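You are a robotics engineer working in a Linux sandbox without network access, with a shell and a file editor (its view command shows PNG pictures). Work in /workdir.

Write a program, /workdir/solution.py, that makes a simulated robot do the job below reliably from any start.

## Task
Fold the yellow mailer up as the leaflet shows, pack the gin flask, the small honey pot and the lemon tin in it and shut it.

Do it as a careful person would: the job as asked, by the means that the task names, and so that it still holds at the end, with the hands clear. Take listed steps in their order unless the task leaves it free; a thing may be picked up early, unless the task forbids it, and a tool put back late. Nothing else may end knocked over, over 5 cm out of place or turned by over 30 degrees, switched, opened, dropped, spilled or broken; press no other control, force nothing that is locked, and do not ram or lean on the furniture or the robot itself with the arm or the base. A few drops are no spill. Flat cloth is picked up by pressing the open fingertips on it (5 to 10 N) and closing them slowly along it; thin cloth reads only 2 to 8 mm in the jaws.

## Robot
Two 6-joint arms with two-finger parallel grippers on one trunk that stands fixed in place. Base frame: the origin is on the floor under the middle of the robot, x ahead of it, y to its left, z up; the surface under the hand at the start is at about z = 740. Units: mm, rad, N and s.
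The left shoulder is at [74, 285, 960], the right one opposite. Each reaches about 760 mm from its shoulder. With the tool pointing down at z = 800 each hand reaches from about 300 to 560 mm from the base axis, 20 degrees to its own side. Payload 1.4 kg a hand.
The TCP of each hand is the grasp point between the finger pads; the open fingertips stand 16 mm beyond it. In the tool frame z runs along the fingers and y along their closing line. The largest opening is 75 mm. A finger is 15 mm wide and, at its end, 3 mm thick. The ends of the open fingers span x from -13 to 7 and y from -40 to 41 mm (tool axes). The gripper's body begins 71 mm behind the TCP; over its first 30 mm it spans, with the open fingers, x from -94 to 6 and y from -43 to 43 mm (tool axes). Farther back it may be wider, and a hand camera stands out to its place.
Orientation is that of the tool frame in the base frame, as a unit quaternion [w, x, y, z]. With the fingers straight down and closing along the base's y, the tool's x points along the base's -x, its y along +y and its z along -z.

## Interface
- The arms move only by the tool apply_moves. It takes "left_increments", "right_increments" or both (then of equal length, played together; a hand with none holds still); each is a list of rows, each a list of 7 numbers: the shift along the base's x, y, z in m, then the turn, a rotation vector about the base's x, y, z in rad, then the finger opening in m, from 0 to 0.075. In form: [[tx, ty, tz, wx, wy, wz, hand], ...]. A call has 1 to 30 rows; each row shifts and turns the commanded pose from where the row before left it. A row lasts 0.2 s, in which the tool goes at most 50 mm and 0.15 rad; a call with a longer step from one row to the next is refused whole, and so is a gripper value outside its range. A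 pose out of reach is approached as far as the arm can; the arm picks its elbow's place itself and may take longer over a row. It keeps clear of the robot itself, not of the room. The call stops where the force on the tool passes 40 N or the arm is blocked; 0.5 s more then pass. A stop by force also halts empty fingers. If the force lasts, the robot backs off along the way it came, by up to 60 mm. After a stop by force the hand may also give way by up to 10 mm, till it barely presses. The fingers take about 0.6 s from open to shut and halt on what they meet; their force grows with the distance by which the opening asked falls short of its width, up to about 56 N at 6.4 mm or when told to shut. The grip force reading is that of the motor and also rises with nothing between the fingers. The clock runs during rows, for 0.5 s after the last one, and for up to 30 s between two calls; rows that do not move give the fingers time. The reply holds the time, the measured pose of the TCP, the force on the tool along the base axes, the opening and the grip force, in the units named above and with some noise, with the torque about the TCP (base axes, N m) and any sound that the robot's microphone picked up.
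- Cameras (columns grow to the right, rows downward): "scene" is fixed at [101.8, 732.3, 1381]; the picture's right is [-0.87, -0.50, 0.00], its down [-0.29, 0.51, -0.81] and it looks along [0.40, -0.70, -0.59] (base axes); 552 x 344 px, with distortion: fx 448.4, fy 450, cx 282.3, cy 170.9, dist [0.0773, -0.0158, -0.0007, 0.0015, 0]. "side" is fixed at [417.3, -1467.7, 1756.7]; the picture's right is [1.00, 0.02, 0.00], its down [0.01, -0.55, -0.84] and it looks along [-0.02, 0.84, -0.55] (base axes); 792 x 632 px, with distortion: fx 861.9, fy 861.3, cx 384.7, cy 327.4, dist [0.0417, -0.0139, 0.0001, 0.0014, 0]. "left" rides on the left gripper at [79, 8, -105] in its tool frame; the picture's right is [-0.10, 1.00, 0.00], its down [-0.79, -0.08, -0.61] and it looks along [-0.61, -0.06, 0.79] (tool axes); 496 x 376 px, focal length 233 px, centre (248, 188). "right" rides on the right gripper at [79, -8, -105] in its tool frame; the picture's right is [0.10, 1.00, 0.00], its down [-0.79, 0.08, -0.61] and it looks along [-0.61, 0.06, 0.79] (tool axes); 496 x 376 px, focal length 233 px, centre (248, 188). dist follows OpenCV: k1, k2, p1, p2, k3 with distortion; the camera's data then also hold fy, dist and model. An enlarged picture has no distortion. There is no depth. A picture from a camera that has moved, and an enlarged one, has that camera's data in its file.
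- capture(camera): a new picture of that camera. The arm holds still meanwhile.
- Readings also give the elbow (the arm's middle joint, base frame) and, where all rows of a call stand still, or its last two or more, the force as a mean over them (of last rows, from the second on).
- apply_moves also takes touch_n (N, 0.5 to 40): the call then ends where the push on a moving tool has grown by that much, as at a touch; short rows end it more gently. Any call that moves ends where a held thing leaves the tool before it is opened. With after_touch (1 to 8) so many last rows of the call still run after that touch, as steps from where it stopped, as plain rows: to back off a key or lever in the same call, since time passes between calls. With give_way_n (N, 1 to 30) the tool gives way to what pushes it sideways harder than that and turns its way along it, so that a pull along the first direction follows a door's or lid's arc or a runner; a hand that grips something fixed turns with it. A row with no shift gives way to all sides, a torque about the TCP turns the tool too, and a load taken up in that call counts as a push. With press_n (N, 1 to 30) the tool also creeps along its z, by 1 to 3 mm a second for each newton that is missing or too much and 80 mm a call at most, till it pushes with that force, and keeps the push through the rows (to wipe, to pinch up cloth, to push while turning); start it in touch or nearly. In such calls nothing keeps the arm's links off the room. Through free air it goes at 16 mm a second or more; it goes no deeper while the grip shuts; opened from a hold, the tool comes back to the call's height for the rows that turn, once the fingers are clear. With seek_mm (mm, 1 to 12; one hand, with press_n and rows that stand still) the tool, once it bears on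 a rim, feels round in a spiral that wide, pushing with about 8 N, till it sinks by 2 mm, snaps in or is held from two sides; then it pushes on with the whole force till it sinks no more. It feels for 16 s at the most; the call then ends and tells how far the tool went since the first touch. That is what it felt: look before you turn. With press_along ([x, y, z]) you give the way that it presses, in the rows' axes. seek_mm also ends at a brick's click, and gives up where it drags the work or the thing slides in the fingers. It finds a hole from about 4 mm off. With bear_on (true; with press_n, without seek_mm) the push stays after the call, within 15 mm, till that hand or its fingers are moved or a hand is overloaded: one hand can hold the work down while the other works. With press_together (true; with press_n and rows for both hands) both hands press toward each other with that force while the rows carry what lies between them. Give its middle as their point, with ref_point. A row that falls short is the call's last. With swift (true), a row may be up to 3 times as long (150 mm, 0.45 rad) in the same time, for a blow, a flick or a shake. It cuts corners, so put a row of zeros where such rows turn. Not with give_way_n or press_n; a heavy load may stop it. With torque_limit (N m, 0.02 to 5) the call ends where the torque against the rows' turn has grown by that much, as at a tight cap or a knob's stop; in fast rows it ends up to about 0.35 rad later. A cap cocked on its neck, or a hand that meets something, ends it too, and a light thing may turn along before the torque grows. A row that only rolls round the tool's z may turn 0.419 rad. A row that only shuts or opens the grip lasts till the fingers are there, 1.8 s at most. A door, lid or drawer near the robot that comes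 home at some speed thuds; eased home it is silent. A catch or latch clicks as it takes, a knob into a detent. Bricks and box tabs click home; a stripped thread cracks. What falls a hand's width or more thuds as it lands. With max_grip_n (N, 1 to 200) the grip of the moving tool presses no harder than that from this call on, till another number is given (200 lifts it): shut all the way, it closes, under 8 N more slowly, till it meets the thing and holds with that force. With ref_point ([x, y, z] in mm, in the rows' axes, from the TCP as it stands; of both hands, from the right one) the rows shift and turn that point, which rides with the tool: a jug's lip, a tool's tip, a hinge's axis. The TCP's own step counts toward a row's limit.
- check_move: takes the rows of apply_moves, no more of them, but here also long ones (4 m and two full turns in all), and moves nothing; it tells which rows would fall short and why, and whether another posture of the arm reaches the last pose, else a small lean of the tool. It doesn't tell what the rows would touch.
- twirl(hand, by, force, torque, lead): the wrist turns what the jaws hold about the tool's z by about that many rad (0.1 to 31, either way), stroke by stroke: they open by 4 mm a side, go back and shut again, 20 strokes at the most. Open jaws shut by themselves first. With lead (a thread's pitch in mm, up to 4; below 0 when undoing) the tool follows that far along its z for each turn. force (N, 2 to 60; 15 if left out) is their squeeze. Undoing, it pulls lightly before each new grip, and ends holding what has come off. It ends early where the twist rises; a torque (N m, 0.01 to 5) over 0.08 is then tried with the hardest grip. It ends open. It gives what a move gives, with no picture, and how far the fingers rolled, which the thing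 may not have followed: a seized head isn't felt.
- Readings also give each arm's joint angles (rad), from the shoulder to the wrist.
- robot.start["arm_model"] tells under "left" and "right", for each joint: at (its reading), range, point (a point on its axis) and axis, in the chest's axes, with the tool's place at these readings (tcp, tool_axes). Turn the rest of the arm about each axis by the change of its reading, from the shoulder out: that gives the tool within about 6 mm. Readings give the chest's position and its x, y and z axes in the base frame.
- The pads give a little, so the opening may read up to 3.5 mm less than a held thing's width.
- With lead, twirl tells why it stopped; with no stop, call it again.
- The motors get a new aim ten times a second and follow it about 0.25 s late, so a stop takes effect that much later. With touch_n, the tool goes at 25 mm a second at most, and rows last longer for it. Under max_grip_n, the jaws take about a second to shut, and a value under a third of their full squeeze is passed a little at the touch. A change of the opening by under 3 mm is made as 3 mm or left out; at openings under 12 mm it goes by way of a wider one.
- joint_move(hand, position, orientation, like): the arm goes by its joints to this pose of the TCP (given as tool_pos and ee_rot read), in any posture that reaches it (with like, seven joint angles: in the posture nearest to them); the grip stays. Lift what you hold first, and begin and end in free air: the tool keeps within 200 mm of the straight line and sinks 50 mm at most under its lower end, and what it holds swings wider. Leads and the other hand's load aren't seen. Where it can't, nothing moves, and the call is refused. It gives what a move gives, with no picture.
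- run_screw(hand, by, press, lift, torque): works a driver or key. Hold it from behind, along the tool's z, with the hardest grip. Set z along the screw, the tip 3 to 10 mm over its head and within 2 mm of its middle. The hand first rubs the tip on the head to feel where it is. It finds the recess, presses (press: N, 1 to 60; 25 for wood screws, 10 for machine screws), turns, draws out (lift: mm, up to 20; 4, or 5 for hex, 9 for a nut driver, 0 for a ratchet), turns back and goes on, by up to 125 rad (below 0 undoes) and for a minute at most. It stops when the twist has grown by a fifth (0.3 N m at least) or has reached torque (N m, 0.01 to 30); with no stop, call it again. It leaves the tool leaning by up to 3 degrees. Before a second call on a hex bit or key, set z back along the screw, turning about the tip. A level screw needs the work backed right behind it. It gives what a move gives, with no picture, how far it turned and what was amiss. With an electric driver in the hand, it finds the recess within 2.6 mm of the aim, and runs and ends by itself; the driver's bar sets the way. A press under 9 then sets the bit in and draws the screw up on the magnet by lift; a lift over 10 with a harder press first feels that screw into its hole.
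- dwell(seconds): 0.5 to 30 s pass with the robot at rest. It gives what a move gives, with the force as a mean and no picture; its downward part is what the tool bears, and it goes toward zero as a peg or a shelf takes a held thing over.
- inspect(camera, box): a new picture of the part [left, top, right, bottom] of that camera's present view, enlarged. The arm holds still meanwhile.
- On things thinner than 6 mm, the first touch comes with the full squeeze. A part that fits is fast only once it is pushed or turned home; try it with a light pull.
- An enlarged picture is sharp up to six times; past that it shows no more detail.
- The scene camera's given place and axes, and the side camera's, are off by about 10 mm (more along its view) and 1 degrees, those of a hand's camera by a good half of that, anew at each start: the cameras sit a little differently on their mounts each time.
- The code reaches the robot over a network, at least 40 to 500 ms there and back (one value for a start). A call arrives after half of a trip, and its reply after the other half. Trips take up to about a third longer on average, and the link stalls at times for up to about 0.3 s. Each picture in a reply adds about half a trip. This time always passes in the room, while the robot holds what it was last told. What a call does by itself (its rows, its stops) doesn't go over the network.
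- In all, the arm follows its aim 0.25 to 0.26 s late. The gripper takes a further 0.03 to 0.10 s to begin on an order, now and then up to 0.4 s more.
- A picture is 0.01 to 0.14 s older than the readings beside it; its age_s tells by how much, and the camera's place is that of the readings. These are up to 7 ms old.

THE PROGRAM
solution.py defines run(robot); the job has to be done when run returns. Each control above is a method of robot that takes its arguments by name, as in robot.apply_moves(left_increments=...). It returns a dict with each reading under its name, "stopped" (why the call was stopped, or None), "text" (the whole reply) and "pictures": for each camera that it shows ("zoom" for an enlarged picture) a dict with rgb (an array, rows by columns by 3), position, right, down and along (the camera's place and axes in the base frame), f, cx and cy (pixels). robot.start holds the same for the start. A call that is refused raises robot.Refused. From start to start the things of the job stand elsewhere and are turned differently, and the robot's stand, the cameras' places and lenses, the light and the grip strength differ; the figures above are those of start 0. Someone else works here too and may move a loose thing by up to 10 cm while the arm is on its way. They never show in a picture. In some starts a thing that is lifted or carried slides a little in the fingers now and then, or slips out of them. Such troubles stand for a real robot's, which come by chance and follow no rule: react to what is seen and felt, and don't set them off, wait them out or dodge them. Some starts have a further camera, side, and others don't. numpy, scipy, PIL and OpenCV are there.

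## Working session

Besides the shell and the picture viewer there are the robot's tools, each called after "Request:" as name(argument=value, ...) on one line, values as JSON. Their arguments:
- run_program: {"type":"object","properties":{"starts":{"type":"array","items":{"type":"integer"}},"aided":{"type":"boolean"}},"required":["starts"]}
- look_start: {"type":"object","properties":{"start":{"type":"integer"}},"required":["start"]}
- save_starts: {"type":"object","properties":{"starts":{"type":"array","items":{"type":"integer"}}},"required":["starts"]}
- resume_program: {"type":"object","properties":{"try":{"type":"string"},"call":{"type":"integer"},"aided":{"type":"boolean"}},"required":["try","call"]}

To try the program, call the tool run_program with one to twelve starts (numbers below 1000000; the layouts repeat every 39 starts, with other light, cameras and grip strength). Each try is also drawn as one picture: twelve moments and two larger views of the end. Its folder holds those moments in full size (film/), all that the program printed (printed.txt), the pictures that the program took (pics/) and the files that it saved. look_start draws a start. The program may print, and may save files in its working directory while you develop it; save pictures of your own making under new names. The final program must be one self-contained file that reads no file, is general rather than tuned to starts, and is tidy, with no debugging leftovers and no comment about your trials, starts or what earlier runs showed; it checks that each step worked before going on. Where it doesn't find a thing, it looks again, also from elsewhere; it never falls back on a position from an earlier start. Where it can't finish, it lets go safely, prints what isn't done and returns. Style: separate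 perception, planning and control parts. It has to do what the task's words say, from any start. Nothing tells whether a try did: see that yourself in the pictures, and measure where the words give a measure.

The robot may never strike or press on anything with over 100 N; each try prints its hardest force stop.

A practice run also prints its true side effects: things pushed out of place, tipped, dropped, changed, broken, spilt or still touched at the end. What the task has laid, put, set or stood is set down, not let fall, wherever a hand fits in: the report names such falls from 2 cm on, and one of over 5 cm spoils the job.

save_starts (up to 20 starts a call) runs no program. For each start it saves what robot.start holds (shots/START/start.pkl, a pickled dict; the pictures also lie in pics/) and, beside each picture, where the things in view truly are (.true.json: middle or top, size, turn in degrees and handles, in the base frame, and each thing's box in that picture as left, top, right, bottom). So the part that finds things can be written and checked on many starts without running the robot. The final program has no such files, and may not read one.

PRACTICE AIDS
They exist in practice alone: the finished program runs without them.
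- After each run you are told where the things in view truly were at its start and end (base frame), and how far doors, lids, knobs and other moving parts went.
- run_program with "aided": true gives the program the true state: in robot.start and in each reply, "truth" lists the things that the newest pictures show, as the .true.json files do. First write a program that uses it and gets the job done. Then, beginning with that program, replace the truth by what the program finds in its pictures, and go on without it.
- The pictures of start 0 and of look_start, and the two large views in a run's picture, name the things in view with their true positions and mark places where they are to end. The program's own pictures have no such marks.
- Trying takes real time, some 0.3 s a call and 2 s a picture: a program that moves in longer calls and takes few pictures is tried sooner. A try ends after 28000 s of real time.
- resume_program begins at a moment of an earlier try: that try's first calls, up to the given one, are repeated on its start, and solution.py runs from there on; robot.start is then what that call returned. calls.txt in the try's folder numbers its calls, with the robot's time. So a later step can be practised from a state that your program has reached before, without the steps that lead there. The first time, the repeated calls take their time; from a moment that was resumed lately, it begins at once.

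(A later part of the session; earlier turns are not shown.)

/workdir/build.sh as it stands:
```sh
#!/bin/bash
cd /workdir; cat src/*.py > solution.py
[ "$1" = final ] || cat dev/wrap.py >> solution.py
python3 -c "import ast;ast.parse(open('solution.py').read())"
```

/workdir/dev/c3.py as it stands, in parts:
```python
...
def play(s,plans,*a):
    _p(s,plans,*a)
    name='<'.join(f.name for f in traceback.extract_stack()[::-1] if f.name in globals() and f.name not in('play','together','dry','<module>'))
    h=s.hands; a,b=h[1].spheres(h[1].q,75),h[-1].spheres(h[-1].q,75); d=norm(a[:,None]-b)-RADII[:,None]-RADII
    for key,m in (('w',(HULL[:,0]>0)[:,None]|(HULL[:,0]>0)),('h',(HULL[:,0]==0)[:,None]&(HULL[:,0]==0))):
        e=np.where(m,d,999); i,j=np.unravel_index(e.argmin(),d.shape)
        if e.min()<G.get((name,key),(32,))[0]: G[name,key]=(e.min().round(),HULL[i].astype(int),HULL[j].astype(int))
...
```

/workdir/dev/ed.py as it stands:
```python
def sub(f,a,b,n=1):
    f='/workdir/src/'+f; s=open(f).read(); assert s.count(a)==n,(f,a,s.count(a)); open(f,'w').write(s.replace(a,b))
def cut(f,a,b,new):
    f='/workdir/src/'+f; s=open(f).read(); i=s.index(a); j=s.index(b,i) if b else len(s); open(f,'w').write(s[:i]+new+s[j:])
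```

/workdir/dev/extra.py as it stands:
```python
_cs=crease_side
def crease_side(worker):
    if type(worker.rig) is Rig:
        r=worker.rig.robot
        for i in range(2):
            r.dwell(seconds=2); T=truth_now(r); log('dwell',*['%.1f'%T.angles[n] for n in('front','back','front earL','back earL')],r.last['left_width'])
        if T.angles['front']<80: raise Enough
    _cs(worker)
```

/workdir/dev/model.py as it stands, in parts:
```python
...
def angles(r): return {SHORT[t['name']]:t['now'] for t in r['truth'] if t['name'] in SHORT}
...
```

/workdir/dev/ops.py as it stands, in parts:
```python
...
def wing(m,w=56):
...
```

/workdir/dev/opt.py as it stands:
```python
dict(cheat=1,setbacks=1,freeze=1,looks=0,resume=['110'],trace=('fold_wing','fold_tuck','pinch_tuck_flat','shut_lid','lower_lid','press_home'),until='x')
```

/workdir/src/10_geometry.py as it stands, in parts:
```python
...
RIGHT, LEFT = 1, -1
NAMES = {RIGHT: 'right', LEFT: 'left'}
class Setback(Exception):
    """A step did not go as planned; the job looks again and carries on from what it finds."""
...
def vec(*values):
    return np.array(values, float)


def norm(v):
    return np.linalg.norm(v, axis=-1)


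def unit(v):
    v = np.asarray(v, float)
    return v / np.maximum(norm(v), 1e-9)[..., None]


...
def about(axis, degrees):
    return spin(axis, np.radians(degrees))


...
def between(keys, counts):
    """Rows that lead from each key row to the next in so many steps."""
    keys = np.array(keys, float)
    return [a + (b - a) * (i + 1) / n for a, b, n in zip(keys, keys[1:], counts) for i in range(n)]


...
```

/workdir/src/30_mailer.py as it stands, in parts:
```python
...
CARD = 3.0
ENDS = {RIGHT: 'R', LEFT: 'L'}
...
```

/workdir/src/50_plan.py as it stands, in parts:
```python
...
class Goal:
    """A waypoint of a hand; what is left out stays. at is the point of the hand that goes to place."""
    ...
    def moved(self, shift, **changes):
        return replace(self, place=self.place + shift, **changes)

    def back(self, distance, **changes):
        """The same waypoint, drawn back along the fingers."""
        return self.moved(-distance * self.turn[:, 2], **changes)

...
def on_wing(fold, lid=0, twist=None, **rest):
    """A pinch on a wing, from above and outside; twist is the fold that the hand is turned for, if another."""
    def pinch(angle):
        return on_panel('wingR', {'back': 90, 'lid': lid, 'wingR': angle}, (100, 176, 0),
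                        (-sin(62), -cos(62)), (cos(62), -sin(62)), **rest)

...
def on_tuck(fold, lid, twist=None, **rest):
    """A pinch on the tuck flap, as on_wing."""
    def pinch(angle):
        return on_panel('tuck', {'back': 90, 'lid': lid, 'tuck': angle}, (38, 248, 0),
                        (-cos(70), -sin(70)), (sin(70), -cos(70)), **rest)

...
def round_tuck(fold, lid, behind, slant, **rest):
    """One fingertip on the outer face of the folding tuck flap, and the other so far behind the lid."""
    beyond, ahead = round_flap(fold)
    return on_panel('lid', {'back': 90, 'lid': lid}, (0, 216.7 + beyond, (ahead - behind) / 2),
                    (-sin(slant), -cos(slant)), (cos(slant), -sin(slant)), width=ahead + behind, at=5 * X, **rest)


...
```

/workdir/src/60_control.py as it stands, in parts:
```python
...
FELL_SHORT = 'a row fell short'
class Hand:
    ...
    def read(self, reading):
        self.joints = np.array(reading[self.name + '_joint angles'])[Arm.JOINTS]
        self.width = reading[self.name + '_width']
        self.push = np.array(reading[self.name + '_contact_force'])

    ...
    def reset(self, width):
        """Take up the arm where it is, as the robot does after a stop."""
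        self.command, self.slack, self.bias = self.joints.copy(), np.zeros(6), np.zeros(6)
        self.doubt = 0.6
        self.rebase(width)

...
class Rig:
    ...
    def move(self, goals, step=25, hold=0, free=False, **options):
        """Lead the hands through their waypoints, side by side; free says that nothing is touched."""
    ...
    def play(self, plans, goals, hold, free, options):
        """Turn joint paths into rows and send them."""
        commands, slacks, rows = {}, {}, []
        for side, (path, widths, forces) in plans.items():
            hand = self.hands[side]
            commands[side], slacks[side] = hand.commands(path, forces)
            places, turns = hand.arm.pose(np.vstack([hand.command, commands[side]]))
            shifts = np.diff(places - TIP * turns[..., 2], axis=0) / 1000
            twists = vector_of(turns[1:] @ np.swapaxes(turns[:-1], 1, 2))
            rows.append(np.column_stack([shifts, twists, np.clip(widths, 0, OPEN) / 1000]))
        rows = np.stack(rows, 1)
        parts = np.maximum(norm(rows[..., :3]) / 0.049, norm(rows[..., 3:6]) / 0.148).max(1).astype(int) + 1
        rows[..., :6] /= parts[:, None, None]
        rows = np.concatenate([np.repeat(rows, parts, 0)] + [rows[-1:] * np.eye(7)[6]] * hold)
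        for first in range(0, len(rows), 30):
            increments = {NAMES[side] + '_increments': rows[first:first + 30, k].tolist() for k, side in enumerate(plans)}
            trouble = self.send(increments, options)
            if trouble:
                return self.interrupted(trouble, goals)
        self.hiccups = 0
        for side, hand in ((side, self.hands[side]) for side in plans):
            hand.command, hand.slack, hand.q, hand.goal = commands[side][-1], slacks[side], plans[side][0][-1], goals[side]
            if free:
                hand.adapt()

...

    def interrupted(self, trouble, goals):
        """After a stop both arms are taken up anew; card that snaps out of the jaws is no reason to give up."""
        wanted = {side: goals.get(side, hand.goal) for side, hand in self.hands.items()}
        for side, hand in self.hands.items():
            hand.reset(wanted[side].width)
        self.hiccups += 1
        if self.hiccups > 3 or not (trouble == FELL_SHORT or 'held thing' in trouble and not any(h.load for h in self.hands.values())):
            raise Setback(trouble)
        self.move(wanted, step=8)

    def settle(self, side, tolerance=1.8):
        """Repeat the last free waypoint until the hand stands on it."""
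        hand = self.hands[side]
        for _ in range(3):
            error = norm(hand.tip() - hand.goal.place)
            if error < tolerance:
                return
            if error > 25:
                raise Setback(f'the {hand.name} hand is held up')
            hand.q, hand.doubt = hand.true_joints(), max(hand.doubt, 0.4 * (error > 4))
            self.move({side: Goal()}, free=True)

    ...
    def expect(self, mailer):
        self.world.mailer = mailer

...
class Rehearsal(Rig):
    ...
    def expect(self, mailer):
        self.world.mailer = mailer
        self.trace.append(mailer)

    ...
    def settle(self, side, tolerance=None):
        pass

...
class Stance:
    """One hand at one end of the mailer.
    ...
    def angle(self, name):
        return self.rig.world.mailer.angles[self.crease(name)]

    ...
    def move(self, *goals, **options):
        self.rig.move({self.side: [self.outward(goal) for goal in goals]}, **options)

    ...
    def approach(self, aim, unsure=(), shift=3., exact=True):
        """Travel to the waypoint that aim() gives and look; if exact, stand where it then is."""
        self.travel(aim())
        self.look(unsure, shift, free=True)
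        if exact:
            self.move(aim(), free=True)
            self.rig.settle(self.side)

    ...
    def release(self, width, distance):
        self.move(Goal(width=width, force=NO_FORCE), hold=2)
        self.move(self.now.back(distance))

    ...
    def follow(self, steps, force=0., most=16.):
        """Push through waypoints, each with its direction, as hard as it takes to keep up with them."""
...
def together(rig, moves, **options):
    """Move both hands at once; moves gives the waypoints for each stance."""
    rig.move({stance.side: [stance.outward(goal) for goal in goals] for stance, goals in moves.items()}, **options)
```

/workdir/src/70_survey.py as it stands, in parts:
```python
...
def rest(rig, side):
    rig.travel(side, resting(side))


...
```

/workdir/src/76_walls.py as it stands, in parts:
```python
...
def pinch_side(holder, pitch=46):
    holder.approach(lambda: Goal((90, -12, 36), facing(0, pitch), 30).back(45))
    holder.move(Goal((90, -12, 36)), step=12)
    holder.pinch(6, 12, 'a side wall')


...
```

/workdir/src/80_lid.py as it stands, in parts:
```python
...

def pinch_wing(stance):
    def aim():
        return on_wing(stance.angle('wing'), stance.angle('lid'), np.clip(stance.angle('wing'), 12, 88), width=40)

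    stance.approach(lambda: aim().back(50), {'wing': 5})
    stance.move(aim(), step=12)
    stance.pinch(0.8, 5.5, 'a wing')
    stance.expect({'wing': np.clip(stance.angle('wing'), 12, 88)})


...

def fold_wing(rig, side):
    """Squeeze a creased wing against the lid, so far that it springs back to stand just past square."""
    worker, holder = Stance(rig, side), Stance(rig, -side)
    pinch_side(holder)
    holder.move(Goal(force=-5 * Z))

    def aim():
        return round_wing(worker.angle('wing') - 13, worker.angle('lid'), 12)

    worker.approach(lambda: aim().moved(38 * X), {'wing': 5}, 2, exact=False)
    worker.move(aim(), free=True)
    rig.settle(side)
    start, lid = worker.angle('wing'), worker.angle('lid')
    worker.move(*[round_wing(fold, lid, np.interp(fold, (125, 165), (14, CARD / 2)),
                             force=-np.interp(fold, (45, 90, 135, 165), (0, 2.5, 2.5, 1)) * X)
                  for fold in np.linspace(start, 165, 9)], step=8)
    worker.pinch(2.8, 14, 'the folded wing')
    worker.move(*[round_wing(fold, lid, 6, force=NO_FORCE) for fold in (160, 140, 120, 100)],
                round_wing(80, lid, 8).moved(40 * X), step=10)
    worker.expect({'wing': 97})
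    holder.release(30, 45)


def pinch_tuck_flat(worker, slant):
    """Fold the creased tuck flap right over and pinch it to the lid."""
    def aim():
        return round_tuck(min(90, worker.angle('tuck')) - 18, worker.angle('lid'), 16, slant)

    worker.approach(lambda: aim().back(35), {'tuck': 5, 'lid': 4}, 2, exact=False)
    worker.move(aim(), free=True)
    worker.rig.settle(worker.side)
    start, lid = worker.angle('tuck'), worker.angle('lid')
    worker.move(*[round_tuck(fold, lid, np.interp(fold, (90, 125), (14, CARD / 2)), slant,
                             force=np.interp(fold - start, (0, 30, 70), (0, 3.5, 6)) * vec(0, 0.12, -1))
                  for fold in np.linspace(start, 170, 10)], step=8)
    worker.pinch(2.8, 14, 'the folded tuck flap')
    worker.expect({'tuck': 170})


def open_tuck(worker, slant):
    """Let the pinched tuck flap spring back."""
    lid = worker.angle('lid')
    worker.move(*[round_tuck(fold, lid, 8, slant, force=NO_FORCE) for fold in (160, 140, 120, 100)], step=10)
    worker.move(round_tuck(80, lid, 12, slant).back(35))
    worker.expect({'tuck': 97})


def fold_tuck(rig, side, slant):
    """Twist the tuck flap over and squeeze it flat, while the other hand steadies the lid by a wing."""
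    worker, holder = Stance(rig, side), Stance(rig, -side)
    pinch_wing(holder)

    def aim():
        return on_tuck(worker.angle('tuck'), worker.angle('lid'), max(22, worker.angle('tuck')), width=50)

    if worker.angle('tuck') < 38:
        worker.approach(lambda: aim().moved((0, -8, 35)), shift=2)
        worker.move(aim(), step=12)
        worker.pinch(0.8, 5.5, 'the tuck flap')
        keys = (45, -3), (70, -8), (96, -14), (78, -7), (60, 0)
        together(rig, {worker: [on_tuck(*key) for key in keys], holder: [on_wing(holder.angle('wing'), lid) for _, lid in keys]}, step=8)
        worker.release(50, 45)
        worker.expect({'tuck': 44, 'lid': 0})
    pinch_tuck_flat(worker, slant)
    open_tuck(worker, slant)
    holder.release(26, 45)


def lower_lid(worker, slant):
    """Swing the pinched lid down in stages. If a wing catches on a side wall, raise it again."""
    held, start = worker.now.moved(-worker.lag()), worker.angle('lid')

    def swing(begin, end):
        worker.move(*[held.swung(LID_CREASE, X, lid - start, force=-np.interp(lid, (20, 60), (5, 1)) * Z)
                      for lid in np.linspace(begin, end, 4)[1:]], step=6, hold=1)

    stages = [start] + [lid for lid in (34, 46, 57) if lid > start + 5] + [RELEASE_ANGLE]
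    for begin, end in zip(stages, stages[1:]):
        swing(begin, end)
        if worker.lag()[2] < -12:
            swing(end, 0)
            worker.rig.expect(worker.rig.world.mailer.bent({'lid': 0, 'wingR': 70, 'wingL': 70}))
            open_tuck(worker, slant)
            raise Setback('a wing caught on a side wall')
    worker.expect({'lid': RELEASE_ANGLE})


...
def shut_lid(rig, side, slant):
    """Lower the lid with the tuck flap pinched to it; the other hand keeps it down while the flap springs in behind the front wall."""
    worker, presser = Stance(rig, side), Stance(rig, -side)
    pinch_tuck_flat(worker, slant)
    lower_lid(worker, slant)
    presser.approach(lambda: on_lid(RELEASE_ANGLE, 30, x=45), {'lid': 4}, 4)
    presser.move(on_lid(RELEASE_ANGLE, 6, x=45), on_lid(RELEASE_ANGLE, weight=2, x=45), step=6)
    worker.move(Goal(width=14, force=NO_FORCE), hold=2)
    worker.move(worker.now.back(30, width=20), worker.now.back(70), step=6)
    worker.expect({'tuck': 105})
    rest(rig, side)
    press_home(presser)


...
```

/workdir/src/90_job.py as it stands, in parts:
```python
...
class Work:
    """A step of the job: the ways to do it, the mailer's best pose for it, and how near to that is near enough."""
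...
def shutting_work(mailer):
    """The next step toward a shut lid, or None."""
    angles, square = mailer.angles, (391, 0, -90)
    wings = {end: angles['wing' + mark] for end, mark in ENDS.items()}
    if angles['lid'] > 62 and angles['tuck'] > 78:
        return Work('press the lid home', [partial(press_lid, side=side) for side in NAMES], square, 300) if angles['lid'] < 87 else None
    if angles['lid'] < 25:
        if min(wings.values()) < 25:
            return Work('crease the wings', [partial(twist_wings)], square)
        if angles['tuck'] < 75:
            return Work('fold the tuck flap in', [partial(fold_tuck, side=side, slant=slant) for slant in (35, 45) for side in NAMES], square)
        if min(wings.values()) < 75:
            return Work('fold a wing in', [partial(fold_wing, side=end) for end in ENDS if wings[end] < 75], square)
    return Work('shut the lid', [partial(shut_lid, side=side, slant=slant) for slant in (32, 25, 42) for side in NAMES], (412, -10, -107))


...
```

```bash
cd /workdir && cat dev/hooks.py | head -150; grep -n "def pinch_side" -A22 src/76_walls.py; cat dev/c3.py
```

```text
exec(open('/workdir/dev/truth.py').read())
LOG=[None]; DATA={'views':[],'moves':[],'fits':[]}; DEV={'tf':None}
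OPT=eval(open('/workdir/dev/opt.py').read())
def log(*a):
    if LOG[0] is None: LOG[0]=open('log.txt','w')
    print_(*a,file=LOG[0],flush=True)
import builtins; print_=builtins.print
def print(*a): log('PRINT',*a)
class Spy:
    def __init__(s,r): s.r=r; s.start=r.start; s.Refused=r.Refused; s.last=r.start; s.n=0; s.truth={}; s.fresh={}; s.note(r.start)
    def note(s,r): s.fresh={t['name']:t for t in r.get('truth',[])}; s.truth.update(s.fresh)
    def __getattr__(s,k):
        def f(**kw):
            s.n+=1; r=getattr(s.r,k)(**kw); s.last=r; s.note(r)
            if r.get('stopped') or 'short by' in r['text']: log(s.n,'STOP',(r['stopped'] or '')[8:75],[l[l.rfind('('):] for l in r['text'].split('\n') if 'short by' in l][:1],caller()); DATA['moves'].append((r['text'],r['left_joint angles'],r['right_joint angles'],r['left_width'],r['right_width']))
            for l in r['text'].split('\n'):
                if l.startswith('heard'): log(s.n,l)
            return r
        return f
def caller():
    return '<'.join(f'{f.name}:{f.lineno}' for f in traceback.extract_stack()[::-1] if f.name in globals() and f.name not in('caller','run','view','look','log','together','play','_run') and f.name[0]!='<')[:70]
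def ab(n): return {'front ear':'fe','back ear':'be','outer':'o','top':'t','inner':'i','wing':'w'}.get(n[:-1],n[:-1])+n[-1]
def truth_now(spy):
    T=spy.truth
    if 'yellow mailer' not in T or DEV['tf'] is None: return None
    M=true_mailer(T); F=spy.fresh; num=0j
    for n,t in F.items():
        if n in SHORT and PANELS[SHORT[n]][0]=='base': num+=complex(t['pivot'][0]-M.x,t['pivot'][1]-M.y)*complex(*PANELS[SHORT[n]][1][:2]).conjugate()
    if abs(num): M.yaw+=0.5*wrap(np.degrees(np.angle(num))-M.yaw)
    p=DEV['tf'](M.centre); return M.at(p[0],p[1],M.yaw+DEV['dy'])
def compare(rig,tol=5):
    T=truth_now(rig.robot); M=rig.world.mailer
    if T is None: return ''
    fresh={SHORT[n] for n in rig.robot.fresh if n in SHORT}
    return 'err%s '%np.r_[T.local(M.centre)[:2],wrap(M.yaw-T.yaw)]+' '.join(f'{ab(n)}={M.angles[n]:.0f}/{T.angles[n]:.0f}' for n in CREASES if n in fresh and abs(M.angles[n]-T.angles[n])>tol)
def state(rig,names=None):
    T=truth_now(rig.robot)
    if T is None: T=rig.world.mailer
    return ' '.join(f'{ab(n)}={a:.0f}' for n,a in T.angles.items() if (abs(a)>2.5 if names is None else ab(n) in names))
def cheat(rig):
    T=truth_now(rig.robot)
    if T is not None and OPT.get('cheat'):
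        rig.world.mailer.angles.update({SHORT[n]:t['now'] for n,t in rig.robot.fresh.items() if n in SHORT})
        if OPT['cheat']>1: rig.world.mailer=rig.world.mailer.at(*T.pose)
_view=Rig.view
def view(s,side,picture=None):
    picture=picture or s.robot.capture(camera=NAMES[side])['pictures'][NAMES[side]]
    v=_view(s,side,picture); T=truth_now(s.robot); M=s.world.mailer
    pic={k:(cv2.imencode('.png',a)[1] if k=='rgb' else a) for k,a in picture.items()}
    DATA['views'].append(dict(side=side,pic=pic,width=v.width,slack=s.hands[side].slack.copy(),other=v.obstacles,T=T and (*T.pose,T.angles),M=M and (*M.pose,dict(M.angles)),
        things={n:(t.x,t.y,t.yaw,t.floor) for n,t in s.world.things.items()},tt={n:(*DEV['tf'](s.robot.truth[t]['centre']),s.robot.truth[t]['yaw']+90+DEV['dy'],s.robot.truth[t].get('tilt')) for n,t in TN.items() if T and t in s.robot.truth},
        cal=s.hands[side].calibration.value.copy(),n=s.robot.n,who=caller())); return v
Rig.view=view
_Fit=Fit.__init__
def fit_init(s,*a,**k): _Fit(s,*a,**k); DEV['fit']=s
Fit.__init__=fit_init
_look=Rig.look
def look(s,side,unsure,shift=3.,free=False):
    before=s.world.mailer; tip=s.hands[side].tip()
    try: _look(s,side,unsure,shift,free)
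    finally:
        f=DEV['fit']; log(f"  {s.robot.n} v{len(DATA['views'])-1} look {caller().split('<')[0].split(':')[0][:10]} {NAMES[side][0]} q{f.quality:.2f}/{f.expected} d{np.r_[before.local(f.mailer.centre)[:2],wrap(f.mailer.yaw-before.yaw)]} tip{(s.hands[side].tip()-tip)@before.turn}",compare(s)) if OPT.get('looks',1) or f.quality<.6 else 0; cheat(s)
Rig.look=look
_play=Rig.play
def play(s,plans,goals,hold,free,options):
    _play(s,plans,goals,hold,free,options); st=[f for f in traceback.extract_stack()[::-1] if f.name in globals() and f.name not in('play','together')]
    if any(f.name==OPT.get('stop') for f in st): raise Enough
    if st[0].name in OPT.get('trace',()) and not free:
        M=s.world.mailer; T=truth_now(s.robot) or M; old=DEV.setdefault('ang',{}); ch={n:a for n,a in T.angles.items() if abs(a-old.get(n,0))>=1.5}; old.update(ch)
        box=np.r_[M.local(T.centre)[:2],wrap(T.yaw-M.yaw)]; mv=norm(box-old.get('box',0))>2
        if mv: old['box']=box
        I=lambda v:','.join('%.0f'%a for a in v)
        log('  .',s.robot.n,st[0].name[:8],*[f"{NAMES[k][0]} {I(M.local(s.hands[k].tip()))} lag {I((s.hands[k].goal.place-s.hands[k].tip())@M.turn)} w{s.hands[k].width:.1f}" for k in plans],'box '+I(box) if mv else '',*[f'{ab(n)}={a:.0f}' for n,a in ch.items()])
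        if OPT.get('shot')==s.robot.n: pass
Rig.play=play
_calibrate=calibrate
def calibrate(m,views):
    m=_calibrate(m,views); spy=DEV['spy']
    if m and 'yellow mailer' in spy.truth:
        T=true_mailer(spy.truth,True); DEV['frame']=(m.centre,T.centre,m.yaw-T.yaw); frame()
    return m
def frame():
    a,b,dy=DEV['frame']; DEV['dy']=dy; DEV['tf']=lambda p:a+about(Z,dy)@(vec(*p)-b)
def describe(k): return k.func.__name__+' '+' '.join(f'{a[0]}={np.round(b[-1]) if a=="poses" else np.round([b.x,b.y]) if a=="target" else np.round(b) if isinstance(b,(tuple,float)) else b}' for a,b in k.keywords.items())
def save(rig):
    w=rig.world; d=dict(mailer=(*w.mailer.pose,w.mailer.angles),things=[vars(t) for t in w.things.values()],fixtures=[vars(b) for b in w.fixtures],counter=w.counter,done=w.packed,frame=DEV.get('frame'),truth=rig.robot.truth,
        hands={s:({k:v for k,v in vars(h).items() if k not in('arm','calibration','goal')},vars(h.goal),(h.calibration.value,h.calibration.information)) for s,h in rig.hands.items()},base=DEV.get('base',0))
    pickle.dump(d,open(f's{rig.robot.n}.pkl','wb')); DATA['world']=d
def restore(rig,f):
    d=pickle.load(open(f,'rb')); rig.world=World(Mailer(*d['mailer']),{t['name']:Thing(**t) for t in d['things']},[Block(**b) for b in d['fixtures']],d['counter'],d['done'])
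    for s,(a,g,c) in d['hands'].items(): h=rig.hands[s]; vars(h).update(a); h.goal=Goal(**g); h.calibration.value,h.calibration.information=c
    rig.robot.truth={**d['truth'],**rig.robot.truth}
    if d['frame']: DEV['frame']=d['frame']; frame()
class Enough(BaseException): pass
_plan=plan
def plan(rig,work):
    save(rig); t=time.process_time()
    if work.name==OPT.get('until') or DEV.get('setbacks',0)>=OPT.get('setbacks',99): raise Enough
    k=_plan(rig,work); log(f'{rig.robot.n} DO',describe(k),'%.1fs'%(time.process_time()-t)); return k
_survey=survey
def survey(rig):
    if rig.robot.start['clock']>5:
        import glob
        def off(f):
            try: d=pickle.load(open(f,'rb'))
            except Exception: return 9
            return sum(norm(d['hands'][k][0]['joints']-rig.hands[k].joints) for k in NAMES)
        f=min([f for r in OPT['resume'] for f in glob.glob(f'/workdir/runs/{r}*/s*.pkl')],key=off); log('RESUME',f,'%.4f'%off(f))
        restore(rig,f); rig.robot.n=int(f.split('/s')[-1][:-4])
    else:
        _survey(rig); w=rig.world; log(rig.robot.n,'SURVEY',w.mailer.pose,vec(*w.counter),[(b.centre-b.turn@b.half)[:2] for b in w.fixtures[1:]],things(rig))
def things(rig):
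    T=rig.robot.truth
    return ' '.join(f"{n}:{t.foot[:2].round()}"+(f"e{norm((t.foot-DEV['tf'](T[TN[n]]['centre']))[:2]):.0f}" if DEV['tf'] and TN[n] in T else '') for n,t in rig.world.things.items())
def inbox(rig):
    T=truth_now(rig.robot); U=rig.robot.truth
    return ' '.join(f"{n}{T.local(DEV['tf'](U[TN[n]]['centre'])).round()}"+(f"y{wrap(U[TN[n]]['yaw']+90+DEV['dy']-T.yaw):.0f}" if n=='flask' else '')+('' if TN[n] in rig.robot.fresh else '?') for n in rig.world.packed) if T else ''
_take_stock=take_stock
def take_stock(rig):
    _take_stock(rig); f=DEV['fit']; log(f" {rig.robot.n} v{len(DATA['views'])-1} STOCK q{f.quality:.2f}",rig.world.mailer.pose.round(),compare(rig),'|',state(rig,None if len(rig.world.mailer.locked())<2 else ('lid','tuck','wR','wL')),inbox(rig)); cheat(rig)
_let_go=let_go
def let_go(rig):
    DEV['setbacks']=DEV.get('setbacks',0)+1; log('   at',[f'{f.name}:{f.lineno}' for f in traceback.extract_tb(sys.exc_info()[2])][1:5],state(rig))
    if DEV['setbacks']>=OPT.get('setbacks',99) and OPT.get('freeze'): raise Enough
    _let_go(rig)
if OPT.get("extra"): exec(open("/workdir/dev/extra.py").read())
_run=run
def run(robot):
    t=time.process_time(); spy=DEV['spy']=Spy(robot)
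    try: _run(spy)
    except Enough: pass
    except Exception: log(traceback.format_exc()[-1500:])
    log('END calls',spy.n,'cpu %.0f'%(time.process_time()-t),'clock',spy.last.get('clock')); pickle.dump(DATA,open('data.pkl','wb'))
124:def pinch_side(holder, pitch=46):
125-    holder.approach(lambda: Goal((90, -12, 36), facing(0, pitch), 30).back(45))
126-    holder.move(Goal((90, -12, 36)), step=12)
127-    holder.pinch(6, 12, 'a side wall')
128-
129-
130-def lock_first_side(rig, side, strokes, slant):
131-    worker, holder = Stance(rig, side), Stance(rig, -side)
132-    stand_walls(worker, holder, strokes, slant)
133-    if worker.angle('outer') < 25:
134-        crease_side(worker)
135-    roll_side(worker)
136-    holder.move(holder.now.swung(vec(90, 54, 0), Z, -SPLAY - 3, force=NO_FORCE), step=5)
137-    holder.expect({'back ear': 90})
138-    holder.release(18, 48)
139-
140-
141-def lock_second_side(rig, side):
142-    worker, holder = Stance(rig, side), Stance(rig, -side)
143-    pinch_side(holder)
144-    holder.move(Goal(force=-5 * Z))
145-    if worker.angle('outer') < 25:
146-        worker.approach(lambda: Goal((115, -20, 60), leaning(25, 35), 0), shift=1.5, exact=False)
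exec(open('/workdir/dev/sim.py').read().split("if __name__")[0])
G={}
def arm_gap(a,b):
    squares = (a * a).sum(-1)[..., :, None] + (b * b).sum(-1)[..., None, :] - 2 * a @ np.swapaxes(b, -1, -2)
    return (np.sqrt(np.maximum(squares, 0)) - RADII[:, None] - RADII).min((-1, -2))
_p=Dry.play
def play(s,plans,*a):
    _p(s,plans,*a)
    name='<'.join(f.name for f in traceback.extract_stack()[::-1] if f.name in globals() and f.name not in('play','together','dry','<module>'))
    h=s.hands; a,b=h[1].spheres(h[1].q,75),h[-1].spheres(h[-1].q,75); d=norm(a[:,None]-b)-RADII[:,None]-RADII
    for key,m in (('w',(HULL[:,0]>0)[:,None]|(HULL[:,0]>0)),('h',(HULL[:,0]==0)[:,None]&(HULL[:,0]==0))):
        e=np.where(m,d,999); i,j=np.unravel_index(e.argmin(),d.shape)
        if e.min()<G.get((name,key),(32,))[0]: G[name,key]=(e.min().round(),HULL[i].astype(int),HULL[j].astype(int))
Dry.play=play
dry(12,False)
for k,v in G.items(): print(k,*v)
```

```bash
cd /workdir && cat > /tmp/e.py <<'EOF'
exec(open('/workdir/dev/ed.py').read())
cut('80_lid.py','def pinch_tuck_flat','def open_tuck','''def pinch_tuck_flat(worker, slant):
    """Fold the creased tuck flap right over and pinch it to the lid. The push runs through the lid's crease, so the lid stays up."""
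    def aim():
        return round_tuck(min(90, worker.angle('tuck')) - 18, worker.angle('lid'), 16, slant)

    worker.approach(lambda: aim().back(35), {'tuck': 5, 'lid': 4}, 2, exact=False)
    worker.move(aim(), free=True)
    worker.rig.settle(worker.side)
    start, lid = worker.angle('tuck'), worker.angle('lid')
    way = unit(about(X, lid) @ vec(0, 0.3, -1))
    force = worker.follow([(round_tuck(fold, lid, np.interp(fold, (100, 140), (12, 3)), slant), way)
                           for fold in np.arange(start, 145, 14)], most=10)
    worker.move(*[round_tuck(fold, lid, CARD / 2, slant, force=force * share * way) for fold, share in ((155, 1), (170, 0.6))], step=6)
    worker.pinch(2.8, 14, 'the folded tuck flap')
    worker.expect({'tuck': 170})


''')
sub('80_lid.py','''    worker, presser = Stance(rig, side), Stance(rig, -side)
    pinch_tuck_flat(worker, slant)
''','''    worker, presser = Stance(rig, side), Stance(rig, -side)
    pinch_side(presser)
    presser.move(Goal(force=-5 * Z))
    pinch_tuck_flat(worker, slant)
    presser.release(30, 45)
    rest(rig, -side)
''')
EOF
python3 /tmp/e.py && grep -n "^def rest" -A14 src/*.py && grep -n "^def resting" -A6 src/*.py && ./build.sh && python3 dev/sim.py v 12 2>&1 | tail -12 | cut -c1-150
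```

```text
src/50_plan.py:287:def resting(side):
src/50_plan.py-288-    return Goal((320, -300 * side, 950), tool(0, 10), OPEN, NO_FORCE)
src/50_plan.py-289-
src/50_plan.py-290-
src/50_plan.py-291-def facing(yaw=0, pitch=0, roll=0):
src/50_plan.py-292-    """As tool, for a hand that faces the lid."""
src/50_plan.py-293-    return tool(yaw + 90, pitch, roll)
src/50_plan.py-294-
src/50_plan.py-295-
src/50_plan.py-296-def leaning(pitch, roll):
src/50_plan.py-297-    return about(Y, roll) @ facing(0, pitch)
src/50_plan.py-298-
src/50_plan.py-299-
src/50_plan.py-300-def on_panel(name, angles, point, along, camera, **rest):
src/50_plan.py-301-    """Fingertips at a point of a panel's flat coordinates, with the fingers and the camera in its plane."""
--
src/70_survey.py:6:def rest(rig, side):
src/70_survey.py-7-    rig.travel(side, resting(side))
src/70_survey.py-8-
src/70_survey.py-9-
src/70_survey.py-10-def sweep_counter(rig, yaw=0):
src/70_survey.py-11-    """Views that together cover the whole counter."""
src/70_survey.py-12-    views = []
src/70_survey.py-13-    for side in (LEFT, RIGHT):
src/70_survey.py-14-        for place, pitch in (((290, 250, 930), -14), ((340, 270, 1000), 26)):
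src/70_survey.py-15-            with contextlib.suppress(Infeasible):
src/70_survey.py-16-                rig.travel(side, Goal(vec(*place) * [1, -side, 1], tool(side * yaw, pitch), OPEN))
src/70_survey.py-17-                views.append(rig.view(side))
src/70_survey.py-18-    return views
src/70_survey.py-19-
src/70_survey.py-20-
src/50_plan.py:287:def resting(side):
src/50_plan.py-288-    return Goal((320, -300 * side, 950), tool(0, 10), OPEN, NO_FORCE)
src/50_plan.py-289-
src/50_plan.py-290-
src/50_plan.py-291-def facing(yaw=0, pitch=0, roll=0):
src/50_plan.py-292-    """As tool, for a hand that faces the lid."""
src/50_plan.py-293-    return tool(yaw + 90, pitch, roll)
   slide_by_side s=-1 e=-1 p=46 p=[ 395.    0. -120.] 0.2s
   pack_round s=1 n=pot g=(np.float64(15.0), 16) 0.1s
   pack_round s=1 n=tin g=(np.float64(15.0), 19) 0.1s
   slide_by_side s=1 e=1 p=35 p=[391.   0. -90.] 0.2s
   twist_wings  0.1s
   fold_tuck s=1 s=35 0.1s
   slide_by_side s=-1 e=-1 p=46 p=[ 391.    0. -100.] 0.3s
   fold_wing s=1 0.1s
   slide_by_side s=1 e=1 p=46 p=[391.   0. -80.] 0.2s
   fold_wing s=-1 0.1s
   slide_by_side s=1 e=1 p=46 p=[ 412.  -10. -107.] 0.2s
   shut_lid s=1 s=32 0.1s
```

```bash
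cd /workdir && echo "dict(cheat=1,setbacks=1,freeze=1,looks=0,resume=['116'],trace=('follow','pinch_tuck_flat','shut_lid','lower_lid','press_home'),until='x')" > dev/opt.py && sed -i "s/if st\[0\].name in OPT.get('trace',()) and not free:/if (st[0].name in OPT.get('trace',()) or st[0].name=='interrupted') and not free:/" dev/hooks.py && ./build.sh
```

```text
(no output)
```

Request:
resume_program(try="116_start29", call=620, aided=true)

```text
start 29: the program ran to its end; ended at 1407 s after 21 calls; force stops 0; side effects: kit box left side is still touched; kit box left inner is still touched; kit box lid is still touched; kit box flap is still touched; picture: runs/117_start29/film.png
truly, at the start (base frame, mm): yellow mailer middle [401.0, -20.0, 741.0], turned -76.0 degrees; gin flask middle [346.0, 313.0, 751.0], turned -55.0 degrees; yellow mailer inside top [405.0, -19.0, 743.0], turned -76.0 degrees; small honey pot middle [472.0, -344.0, 756.0], turned 55.0 degrees; lemon tin middle [394.0, -281.0, 749.0], turned 110.0 degrees; yellow mailer left front ear middle [295.0, 71.0, 741.0], turned to -0.0 degrees (shut 90.0, open 0.0); yellow mailer left outer wall middle [372.0, 99.0, 741.0], turned to -0.0 degrees (shut 90.0, open 0.0); yellow mailer left wall top middle [364.0, 130.0, 741.0], turned to 0.0 degrees (shut 90.0, open 0.0); yellow mailer left inner wall middle [357.0, 161.0, 741.0], turned to 0.0 degrees (shut 90.0, open 0.0); yellow mailer right front ear middle [349.0, -150.0, 741.0], turned to -0.0 degrees (shut 90.0, open 0.0); yellow mailer front wall middle [321.0, -40.0, 741.0], turned to 0.0 degrees (shut 90.0, open 0.0); yellow mailer left back ear middle [453.0, 110.0, 741.0], turned to 0.0 degrees (shut 90.0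, open 0.0); yellow mailer right inner wall middle [445.0, -201.0, 741.0], turned to 0.0 degrees (shut 90.0, open 0.0); yellow mailer right wall top middle [438.0, -170.0, 741.0], turned to 0.0 degrees (shut 90.0, open 0.0); yellow mailer right outer wall middle [430.0, -139.0, 741.0], turned to -0.0 degrees (shut 90.0, open 0.0); yellow mailer back wall middle [482.0, 0.0, 741.0], turned to -0.0 degrees (shut 90.0, open 0.0)
truly, at the end (base frame, mm): yellow mailer middle [422.0, -21.0, 741.0], turned -109.0 degrees; gin flask middle [451.0, -8.0, 754.0], turned 162.0 degrees; small honey pot middle [408.0, 21.0, 759.0], turned 21.0 degrees; lemon tin middle [392.0, -45.0, 752.0], turned 80.0 degrees; yellow mailer left front ear middle [422.0, 74.0, 769.0], turned to 89.5 degrees (shut 90.0, open 0.0); yellow mailer left wall top middle [451.0, 65.0, 800.0], turned to 80.6 degrees (shut 90.0, open 0.0); yellow mailer left inner wall middle [450.0, 62.0, 772.0], turned to 99.8 degrees (shut 90.0, open 0.0); yellow mailer left outer wall middle [452.0, 68.0, 771.0], turned to 89.7 degrees (shut 90.0, open 0.0); yellow mailer tuck flap middle [447.0, -29.0, 898.0], turned to 101.7 degrees (shut 90.0, open 0.0); yellow mailer lid middle [472.0, -38.0, 852.0], turned to 2.1 degrees (shut 90.0, open 0.0); yellow mailer left lid wing middle [477.0, 43.0, 852.0], turned to 100.9 degrees (shut 90.0, open 0.0); yellow mailer right lid wing middle [426.0, -107.0, 852.0], turned to 93.3 degrees (shut 90.0, open 0.0); yellow mailer front wall middle [371.0, -3.0, 770.0], turned to 89.7 degrees (shut 90.0, open 0.0); yellow mailer back wall middle [473.0, -38.0, 771.0], turned to 89.5 degrees (shut 90.0, open 0.0); yellow mailer right wall top middle [393.0, -106.0, 800.0],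 turned to 80.6 degrees (shut 90.0, open 0.0); yellow mailer right inner wall middle [394.0, -103.0, 772.0], turned to 98.6 degrees (shut 90.0, open 0.0)
truly, parts that move: yellow mailer left front ear turns from 90 (shut) to 0 (open) degrees: -0 at the start, -0 to 89.5 on the way, 89.5 at the end; yellow mailer left outer wall turns from 90 (shut) to 0 (open) degrees: -0 at the start, -0 to 90.4 on the way, 89.7 at the end; yellow mailer left wall top turns from 90 (shut) to 0 (open) degrees: 0 at the start, 0 to 80.8 on the way, 80.6 at the end; yellow mailer left inner wall turns from 90 (shut) to 0 (open) degrees: 0 at the start, 0 to 99.9 on the way, 99.8 at the end; yellow mailer right front ear turns from 90 (shut) to 0 (open) degrees: -0 at the start, -0 to -0 on the way, -0 at the end; yellow mailer front wall turns from 90 (shut) to 0 (open) degrees: 0 at the start, 0 to 89.7 on the way, 89.7 at the end; yellow mailer left back ear turns from 90 (shut) to 0 (open) degrees: 0 at the start, 0 to 0 on the way, 0 at the end; yellow mailer right inner wall turns from 90 (shut) to 0 (open) degrees: 0 at the start, 0 to 100.5 on the way, 98.6 at the end
```

```bash
cd /workdir && cat runs/117_start29/log.txt | cut -c1-150
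```

```text
RESUME /workdir/runs/116_start29/s620.pkl 0.0000
620 DO shut_lid s=1 s=32 0.1s
  . 627 shut_lid l -88,-9,38 lag -2,-3,-2 w8.6 box -0,5,-0 front=90 back=90 tuck=82 feR=90 beR=90 oR=90 tR=80 iR=99 wR=93 feL=90 beL=90 oL=90 tL=81 iL
  . 633 pinch_tu r -4,41,170 lag -0,0,2 w45.6 box -1,2,-1 tuck=84
  . 634 pinch_tu r -5,41,163 lag 1,1,-0 w45.6  tuck=95
  . 635 pinch_tu r -5,41,157 lag 1,-1,-2 w42.6  tuck=109
  . 636 pinch_tu r -5,40,152 lag 0,1,-5 w37.6  lid=2 tuck=116
  . 637 pinch_tu r -3,38,151 lag -1,3,-10 w30.1 
638 STOP in row 2 (right hand): the held thing left the tool; the commanded  [] pinch_tuck_flat:2320<shut_lid:2384
639 STOP in row 1 (right hand): the held thing left the tool; the commanded  [] pinch_tuck_flat:2320<shut_lid:2384
  . 640 pinch_tu r -9,63,163 lag 5,-14,-26 w11.8 l -89,-12,37 lag -2,-2,-1 w8.6  lid=-5
  . 640 pinch_tu r -9,63,163 lag 5,-14,-26 w11.8 l -89,-12,37 lag -2,-2,-1 w8.6 
  . 640 pinch_tu r -9,63,163 lag 5,-14,-26 w11.8 
  . 641 pinch_tu r -6,60,141 lag 2,-12,-4 w0.0  lid=2 tuck=102
PRINT Setback while trying to shut the lid: the fingers missed the folded tuck flap.
   at ['shut_lid:2384', 'pinch_tuck_flat:2321', 'pinch:1758', 'require:1610'] front=90 back=90 tuck=102 feR=90 beR=90 oR=90 tR=81 iR=99 wR=93 feL=90 b
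END calls 641 cpu 1 clock 1406.5
```

```bash
cd /workdir; for r in 113 114 115; do grep -h "wR=\|wL=" runs/${r}_*/log.txt | cut -c1-140 | sed 's/front=90.*iR=[0-9]*//' | tail -14; echo; done
```

```text
  . 531 fold_win r 51,47,123 lag 3,1,-1 w14.2 box -17,-15,-14 front=89 back=90 feR=90 beR=90 oR=90 tR=79 iR=100 wR=40 feL=90 beL=90 oL=90 tL
   at ['fold_wing:2299', 'pinch:1757', 'require:1609'] front=89 back=90 feR=90 beR=90 oR=90 tR=79 iR=100 wR=40 feL=90 beL=90 oL=90 tL=80 iL=

  . 529 fold_win l -86,-12,37 lag -4,-0,-1 w8.6 box 3,4,-0  wR=40 feL=90 beL=90 oL=90 tL=80
  . 534 fold_win r 54,46,122 lag 0,2,-0 w14.7 box -0,1,-0 wR=158
  . 535 fold_win r 54,49,123 lag 0,-1,-1 w5.4  wR=172
  . 536 fold_win r 129,42,121 lag 1,-1,1 w41.0  wR=93
 543 v3 STOCK q0.89 [397.  -1. -91.] err[ 0.1 -2.7 -0. ] wL=47/41 | lid=-1 tuck=-0 wR=93 wL=41 flask[-23.  24.  12.]y-2 pot[-37. -26.  18.] 
  . 557 fold_win l -54,48,125 lag -0,2,-3 w14.7 box 1,1,-0 wL=157
  . 558 fold_win l -53,49,125 lag -1,1,-3 w5.4  wL=172
  . 559 fold_win l -130,43,124 lag 0,-0,-2 w41.1  wL=100
 566 v7 STOCK q0.93 [396.  -1. -90.] err[-0.3 -2.7  0.2]  | lid=-1 tuck=-0 wR=93 wL=100 flask[-23.  24.  12.]y-1 pot[-38. -26.  18.] tin[ 31
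 590 v11 STOCK q0.91 [399.  -3. -91.] err[-1.4 -2.6  0.3]  | lid=2 tuck=22 wR=93 wL=88 flask[-22.  23.  12.]y-3 pot[-38. -26.  18.] tin[ 31.
 617 v15 STOCK q0.92 [402.  -3. -90.] err[-1.7 -2.4  0.1]  | lid=0 tuck=27 wR=93 wL=87 flask[-23.  23.  12.]y-3 pot[-38. -25.  18.] tin[ 31.
 635 v20 STOCK q0.86 [ 412.  -11. -107.] err[ 1.8 -2.8  0.1] wL=97/87 | lid=0 tuck=27 wR=93 wL=87 flask[-22.  23.  12.]y-3 pot[-36. -26.  18
  . 642 pinch_tu r 7,21,115 lag -12,18,21 w11.8 box 3,12,-1 lid=45 tuck=27 wL=89
   at ['shut_lid:2369', 'pinch_tuck_flat:2337', 'pinch:1757', 'require:1609'] 

  . 574 crease_t r 34,54,229 lag 4,-5,-0 w49.4 l -78,41,126 lag -1,-3,-4 w2.1 box 5,3,-0  w
  . 581 crease_t r 39,54,192 lag -1,2,2 w2.2 box 5,8,3 tuck=20 wL=85
  . 582 crease_t r 39,41,186 lag -1,-3,0 w2.1 l -80,44,126 lag -3,-4,-3 w2.1 box 3,5,1 lid=-2 tuck=43 wL=88
 596 v3 STOCK q0.90 [401.  -2. -90.] err[-0.8 -2.7 -0. ]  | lid=1 tuck=23 wR=93 wL=87 flask[-23.  24.  12.]y-2 pot[-36. -25.  18.] tin[ 32. 
  . 615 crease_t r 41,59,190 lag -3,-10,-26 w14.1 l -79,56,128 lag -4,-4,-3 w1.9  lid=-7 wL=86
 627 v7 STOCK q0.90 [405.  -1. -88.] err[-1.6 -3.4  0.3]  | lid=1 tuck=31 wR=93 wL=86 flask[-23.  24.  12.]y-1 pot[-37. -25.  18.] tin[ 31. 
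```

```bash
cd /workdir
cat > /tmp/e.py <<'EOF'
exec(open('/workdir/dev/ed.py').read())
sub('60_control.py','''            if trouble:
                return self.interrupted(trouble, goals)
''','''            if trouble:
                return self.play(*self.remainder(trouble, plans, goals), hold, False, options)
''')
cut('60_control.py','    def interrupted','    def settle','''    def remainder(self, trouble, plans, goals):
        """What is left of a move that was cut short. Card that snaps out of the jaws is no reason to give up."""
        count = max(len(path) for path, _, _ in plans.values())
        plans, goals = dict(plans), dict(goals)
        for side, hand in self.hands.items():
            plans.setdefault(side, [np.array([part] * count) for part in (hand.q, hand.goal.width, hand.goal.force)])
            hand.reset(goals.setdefault(side, hand.goal).width)
        self.hiccups += 1
        if self.hiccups > 3 or not (trouble == FELL_SHORT or 'held thing' in trouble and not any(h.load for h in self.hands.values())):
            raise Setback(trouble)
        done = sum(norm(plans[side][0] - hand.q) for side, hand in self.hands.items()).argmin()
        return {side: [part[done:] for part in plan] for side, plan in plans.items()}, goals

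''')
cut('80_lid.py','def pinch_wing','def fold_wing','''def pinch_wing(stance, fold=None):
    """Pinch a wing where it is, or so that it comes to stand at this fold."""
    def aim():
        angle = fold or stance.angle('wing')
        return on_wing(angle, stance.angle('lid'), np.clip(angle, 12, 90), width=40)

    stance.approach(lambda: aim().back(50), {'wing': 5})
    stance.move(aim(), step=12)
    stance.pinch(0.8, 5.5, 'a wing')
    stance.expect({'wing': np.clip(fold or stance.angle('wing'), 12, 90)})


def twist_wings(rig):
    """Crease both wings at once, so that the twists cancel and the tray stays put."""
    stances = Stance(rig, RIGHT), Stance(rig, LEFT)
    for stance in stances:
        pinch_wing(stance)
    together(rig, {stance: [on_wing(fold, stance.angle('lid')) for fold, in between([[stance.angle('wing')], [88], [55]], (6, 3))]
                   for stance in stances}, step=8)
    for stance in stances:
        stance.release(26, 45)
        stance.expect({'wing': 43})


''')
cut('80_lid.py','def fold_tuck','def lower_lid','''def twist_tuck(rig, side):
    """Crease the tuck flap, while the other hand steadies the lid by a wing."""
    worker, holder = Stance(rig, side), Stance(rig, -side)
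    pinch_wing(holder)

    def aim():
        return on_tuck(worker.angle('tuck'), worker.angle('lid'), max(22, worker.angle('tuck')), width=50)

    worker.approach(lambda: aim().moved((0, -8, 35)), shift=2)
    worker.move(aim(), step=12)
    worker.pinch(0.8, 5.5, 'the tuck flap')
    keys = (45, -3), (70, -8), (96, -14), (78, -7), (60, 0)
    together(rig, {worker: [on_tuck(*key) for key in keys], holder: [on_wing(holder.angle('wing'), lid) for _, lid in keys]}, step=8)
    worker.release(50, 45)
    worker.expect({'tuck': 44, 'lid': 0})
    holder.release(26, 45)


def square_wings(rig):
    """Set both wings square: farther out they land on the side walls, farther in the tuck flap lands on them."""
    for side in NAMES:
        stance = Stance(rig, side)
        pinch_wing(stance, 90)
        stance.release(26, 45)


''')
sub('80_lid.py','''    pinch_side(presser)
''','''    square_wings(rig)
    pinch_side(presser)
''')
sub('90_job.py','''        if angles['tuck'] < 75:
            return Work('fold the tuck flap in', [partial(fold_tuck, side=side, slant=slant) for slant in (35, 45) for side in NAMES], square)
        if min(wings.values()) < 75:
            return Work('fold a wing in', [partial(fold_wing, side=end) for end in ENDS if wings[end] < 75], square)''','''        if angles['tuck'] < 28:
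            return Work('crease the tuck flap', [partial(twist_tuck, side=side) for side in NAMES], square)
        if min(wings.values()) < 68:
            return Work('fold a wing in', [partial(fold_wing, side=end) for end in ENDS if wings[end] < 68], square)''')
EOF
python3 /tmp/e.py; sed -i "s/ or st\[0\].name=='interrupted'//" dev/hooks.py; ./build.sh && python3 dev/sim.py v 12 2>&1 | tail -9 | cut -c1-150; cat dev/sim.py; python3 dev/c3.py
```

```text
   slide_by_side s=1 e=1 p=35 p=[391.   0. -90.] 0.1s
   twist_wings  0.1s
   twist_tuck s=1 0.1s
   slide_by_side s=-1 e=-1 p=46 p=[ 391.    0. -100.] 0.3s
   fold_wing s=1 0.1s
   slide_by_side s=1 e=1 p=46 p=[391.   0. -80.] 0.2s
   fold_wing s=-1 0.1s
   slide_by_side s=1 e=1 p=46 p=[ 412.  -10. -107.] 0.3s
   shut_lid s=1 s=32 0.2s
# offline planning check: the whole job on perfect rehearsal rigs
exec(open('/workdir/dev/lib.py').read())
import traceback
class Dry(Rehearsal):
    def __init__(s,rig): s.world,s.hands,s.heard,s.trace=rig.world,rig.hands,'',[]; s.rows=0
    route=Rig.route
    def travel(s,*a): Rig.travel(s,*a)
    def play(s,plans,*a): Rehearsal.play(s,plans,*a); s.rows+=len(list(plans.values())[0][0])+a[1]+3
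def describe(k): return k.func.__name__+' '+' '.join(f'{a[0]}={np.round(b[-1]) if a=="poses" else np.round([b.x,b.y]) if a=="target" else b}' for a,b in k.keywords.items())
def layout(k):
    W=pickle.load(open('/workdir/dev/worlds.pkl','rb'))[k]; T=truths(k); m=T['yellow mailer']
    w=World(Mailer(*m['centre'][:2],m['yaw']),{n:Thing(n,*T[t]['centre'][:2],T[t]['yaw']+90) for n,t in TN.items()},counter=W[0])
    w.fixtures=[Block('wall',vec(w.counter[1]+100,0,TABLE),vec(100,1000,600)),leaflet_block(*W[1])]; return w
def dry(k,verbose=True):
    r=Rig(Fake(k)); r.world=layout(k); r=Dry(r); out=[]; t0=time.time()
    for s in NAMES: r.hands[s].goal=resting(s); r.hands[s].q=ARMS[s].solve(resting(s).place,resting(s).turn)[0]
    for i in range(60):
        for s in NAMES: step_back(r,s)
        w=next_work(r)
        if not w: break
        t=time.time()
        try: sk=plan(r,w); out.append(describe(sk)+' %.1fs'%(time.time()-t)); sk(r)
        except Setback as e: out.append('FAIL '+w.name+' '+str(e)+str([(f.name,f.lineno) for f in traceback.extract_tb(e.__traceback__)][1:])); break
    print(k,'rows',r.rows,'cpu %.0f'%(time.time()-t0),'n',len(out),'slides',sum('slide' in o for o in out),'parks',sum('park' in o for o in out),r.world.mailer.pose,out[-1] if 'FAIL' in out[-1] else '')
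    if verbose: print('\n'.join('   '+o for o in out))
    return r
if __name__=='__main__':
    for k in map(int,sys.argv[2:]): dry(k,sys.argv[1]=='v')
12 rows 6097 cpu 6 n 26 slides 7 parks 1 [ 412.  -10. -107.] 
('crease_ear', 'h') 15.0 [  0   1 -45   8 -61  13] [  0  -1 -85  -6 -71  12]
('crease_side<lock_first_side', 'h') 25.0 [  0   1  -8   3 -26  11] [  0  -1 -45  -8 -61  13]
('crease_side<lock_second_side', 'h') 17.0 [  0   1 -45   8 -61  13] [  0  -1 -12  -5 -51  15]
('roll_side<lock_second_side', 'w') 29.0 [  1   0  70   0 -76  34] [  1   0  70   0 -76  34]
('squeeze_side<roll_side<lock_second_side', 'w') 28.0 [  1   0  70   0 -76  34] [  1   0  70   0 -76  34]
('pinch_wing<square_wings<shut_lid', 'w') 30.0 [  1   0  70   0 -76  34] [  1   0  70   0 -76  34]
('square_wings<shut_lid', 'w') 30.0 [  1   0  70   0 -76  34] [  1   0  70   0 -76  34]
('pinch_tuck_flat<shut_lid', 'w') 26.0 [  0   1 -85   6 -71  12] [  1   0  70   0 -76  34]
('pinch_tuck_flat<shut_lid', 'h') 29.0 [ 0  1  0  1 -5  5] [  0  -1 -85  -6 -71  12]
('shut_lid', 'h') 8.0 [  0  -1 -45  -8 -61  13] [  0  -1 -45  -8 -61  13]
```

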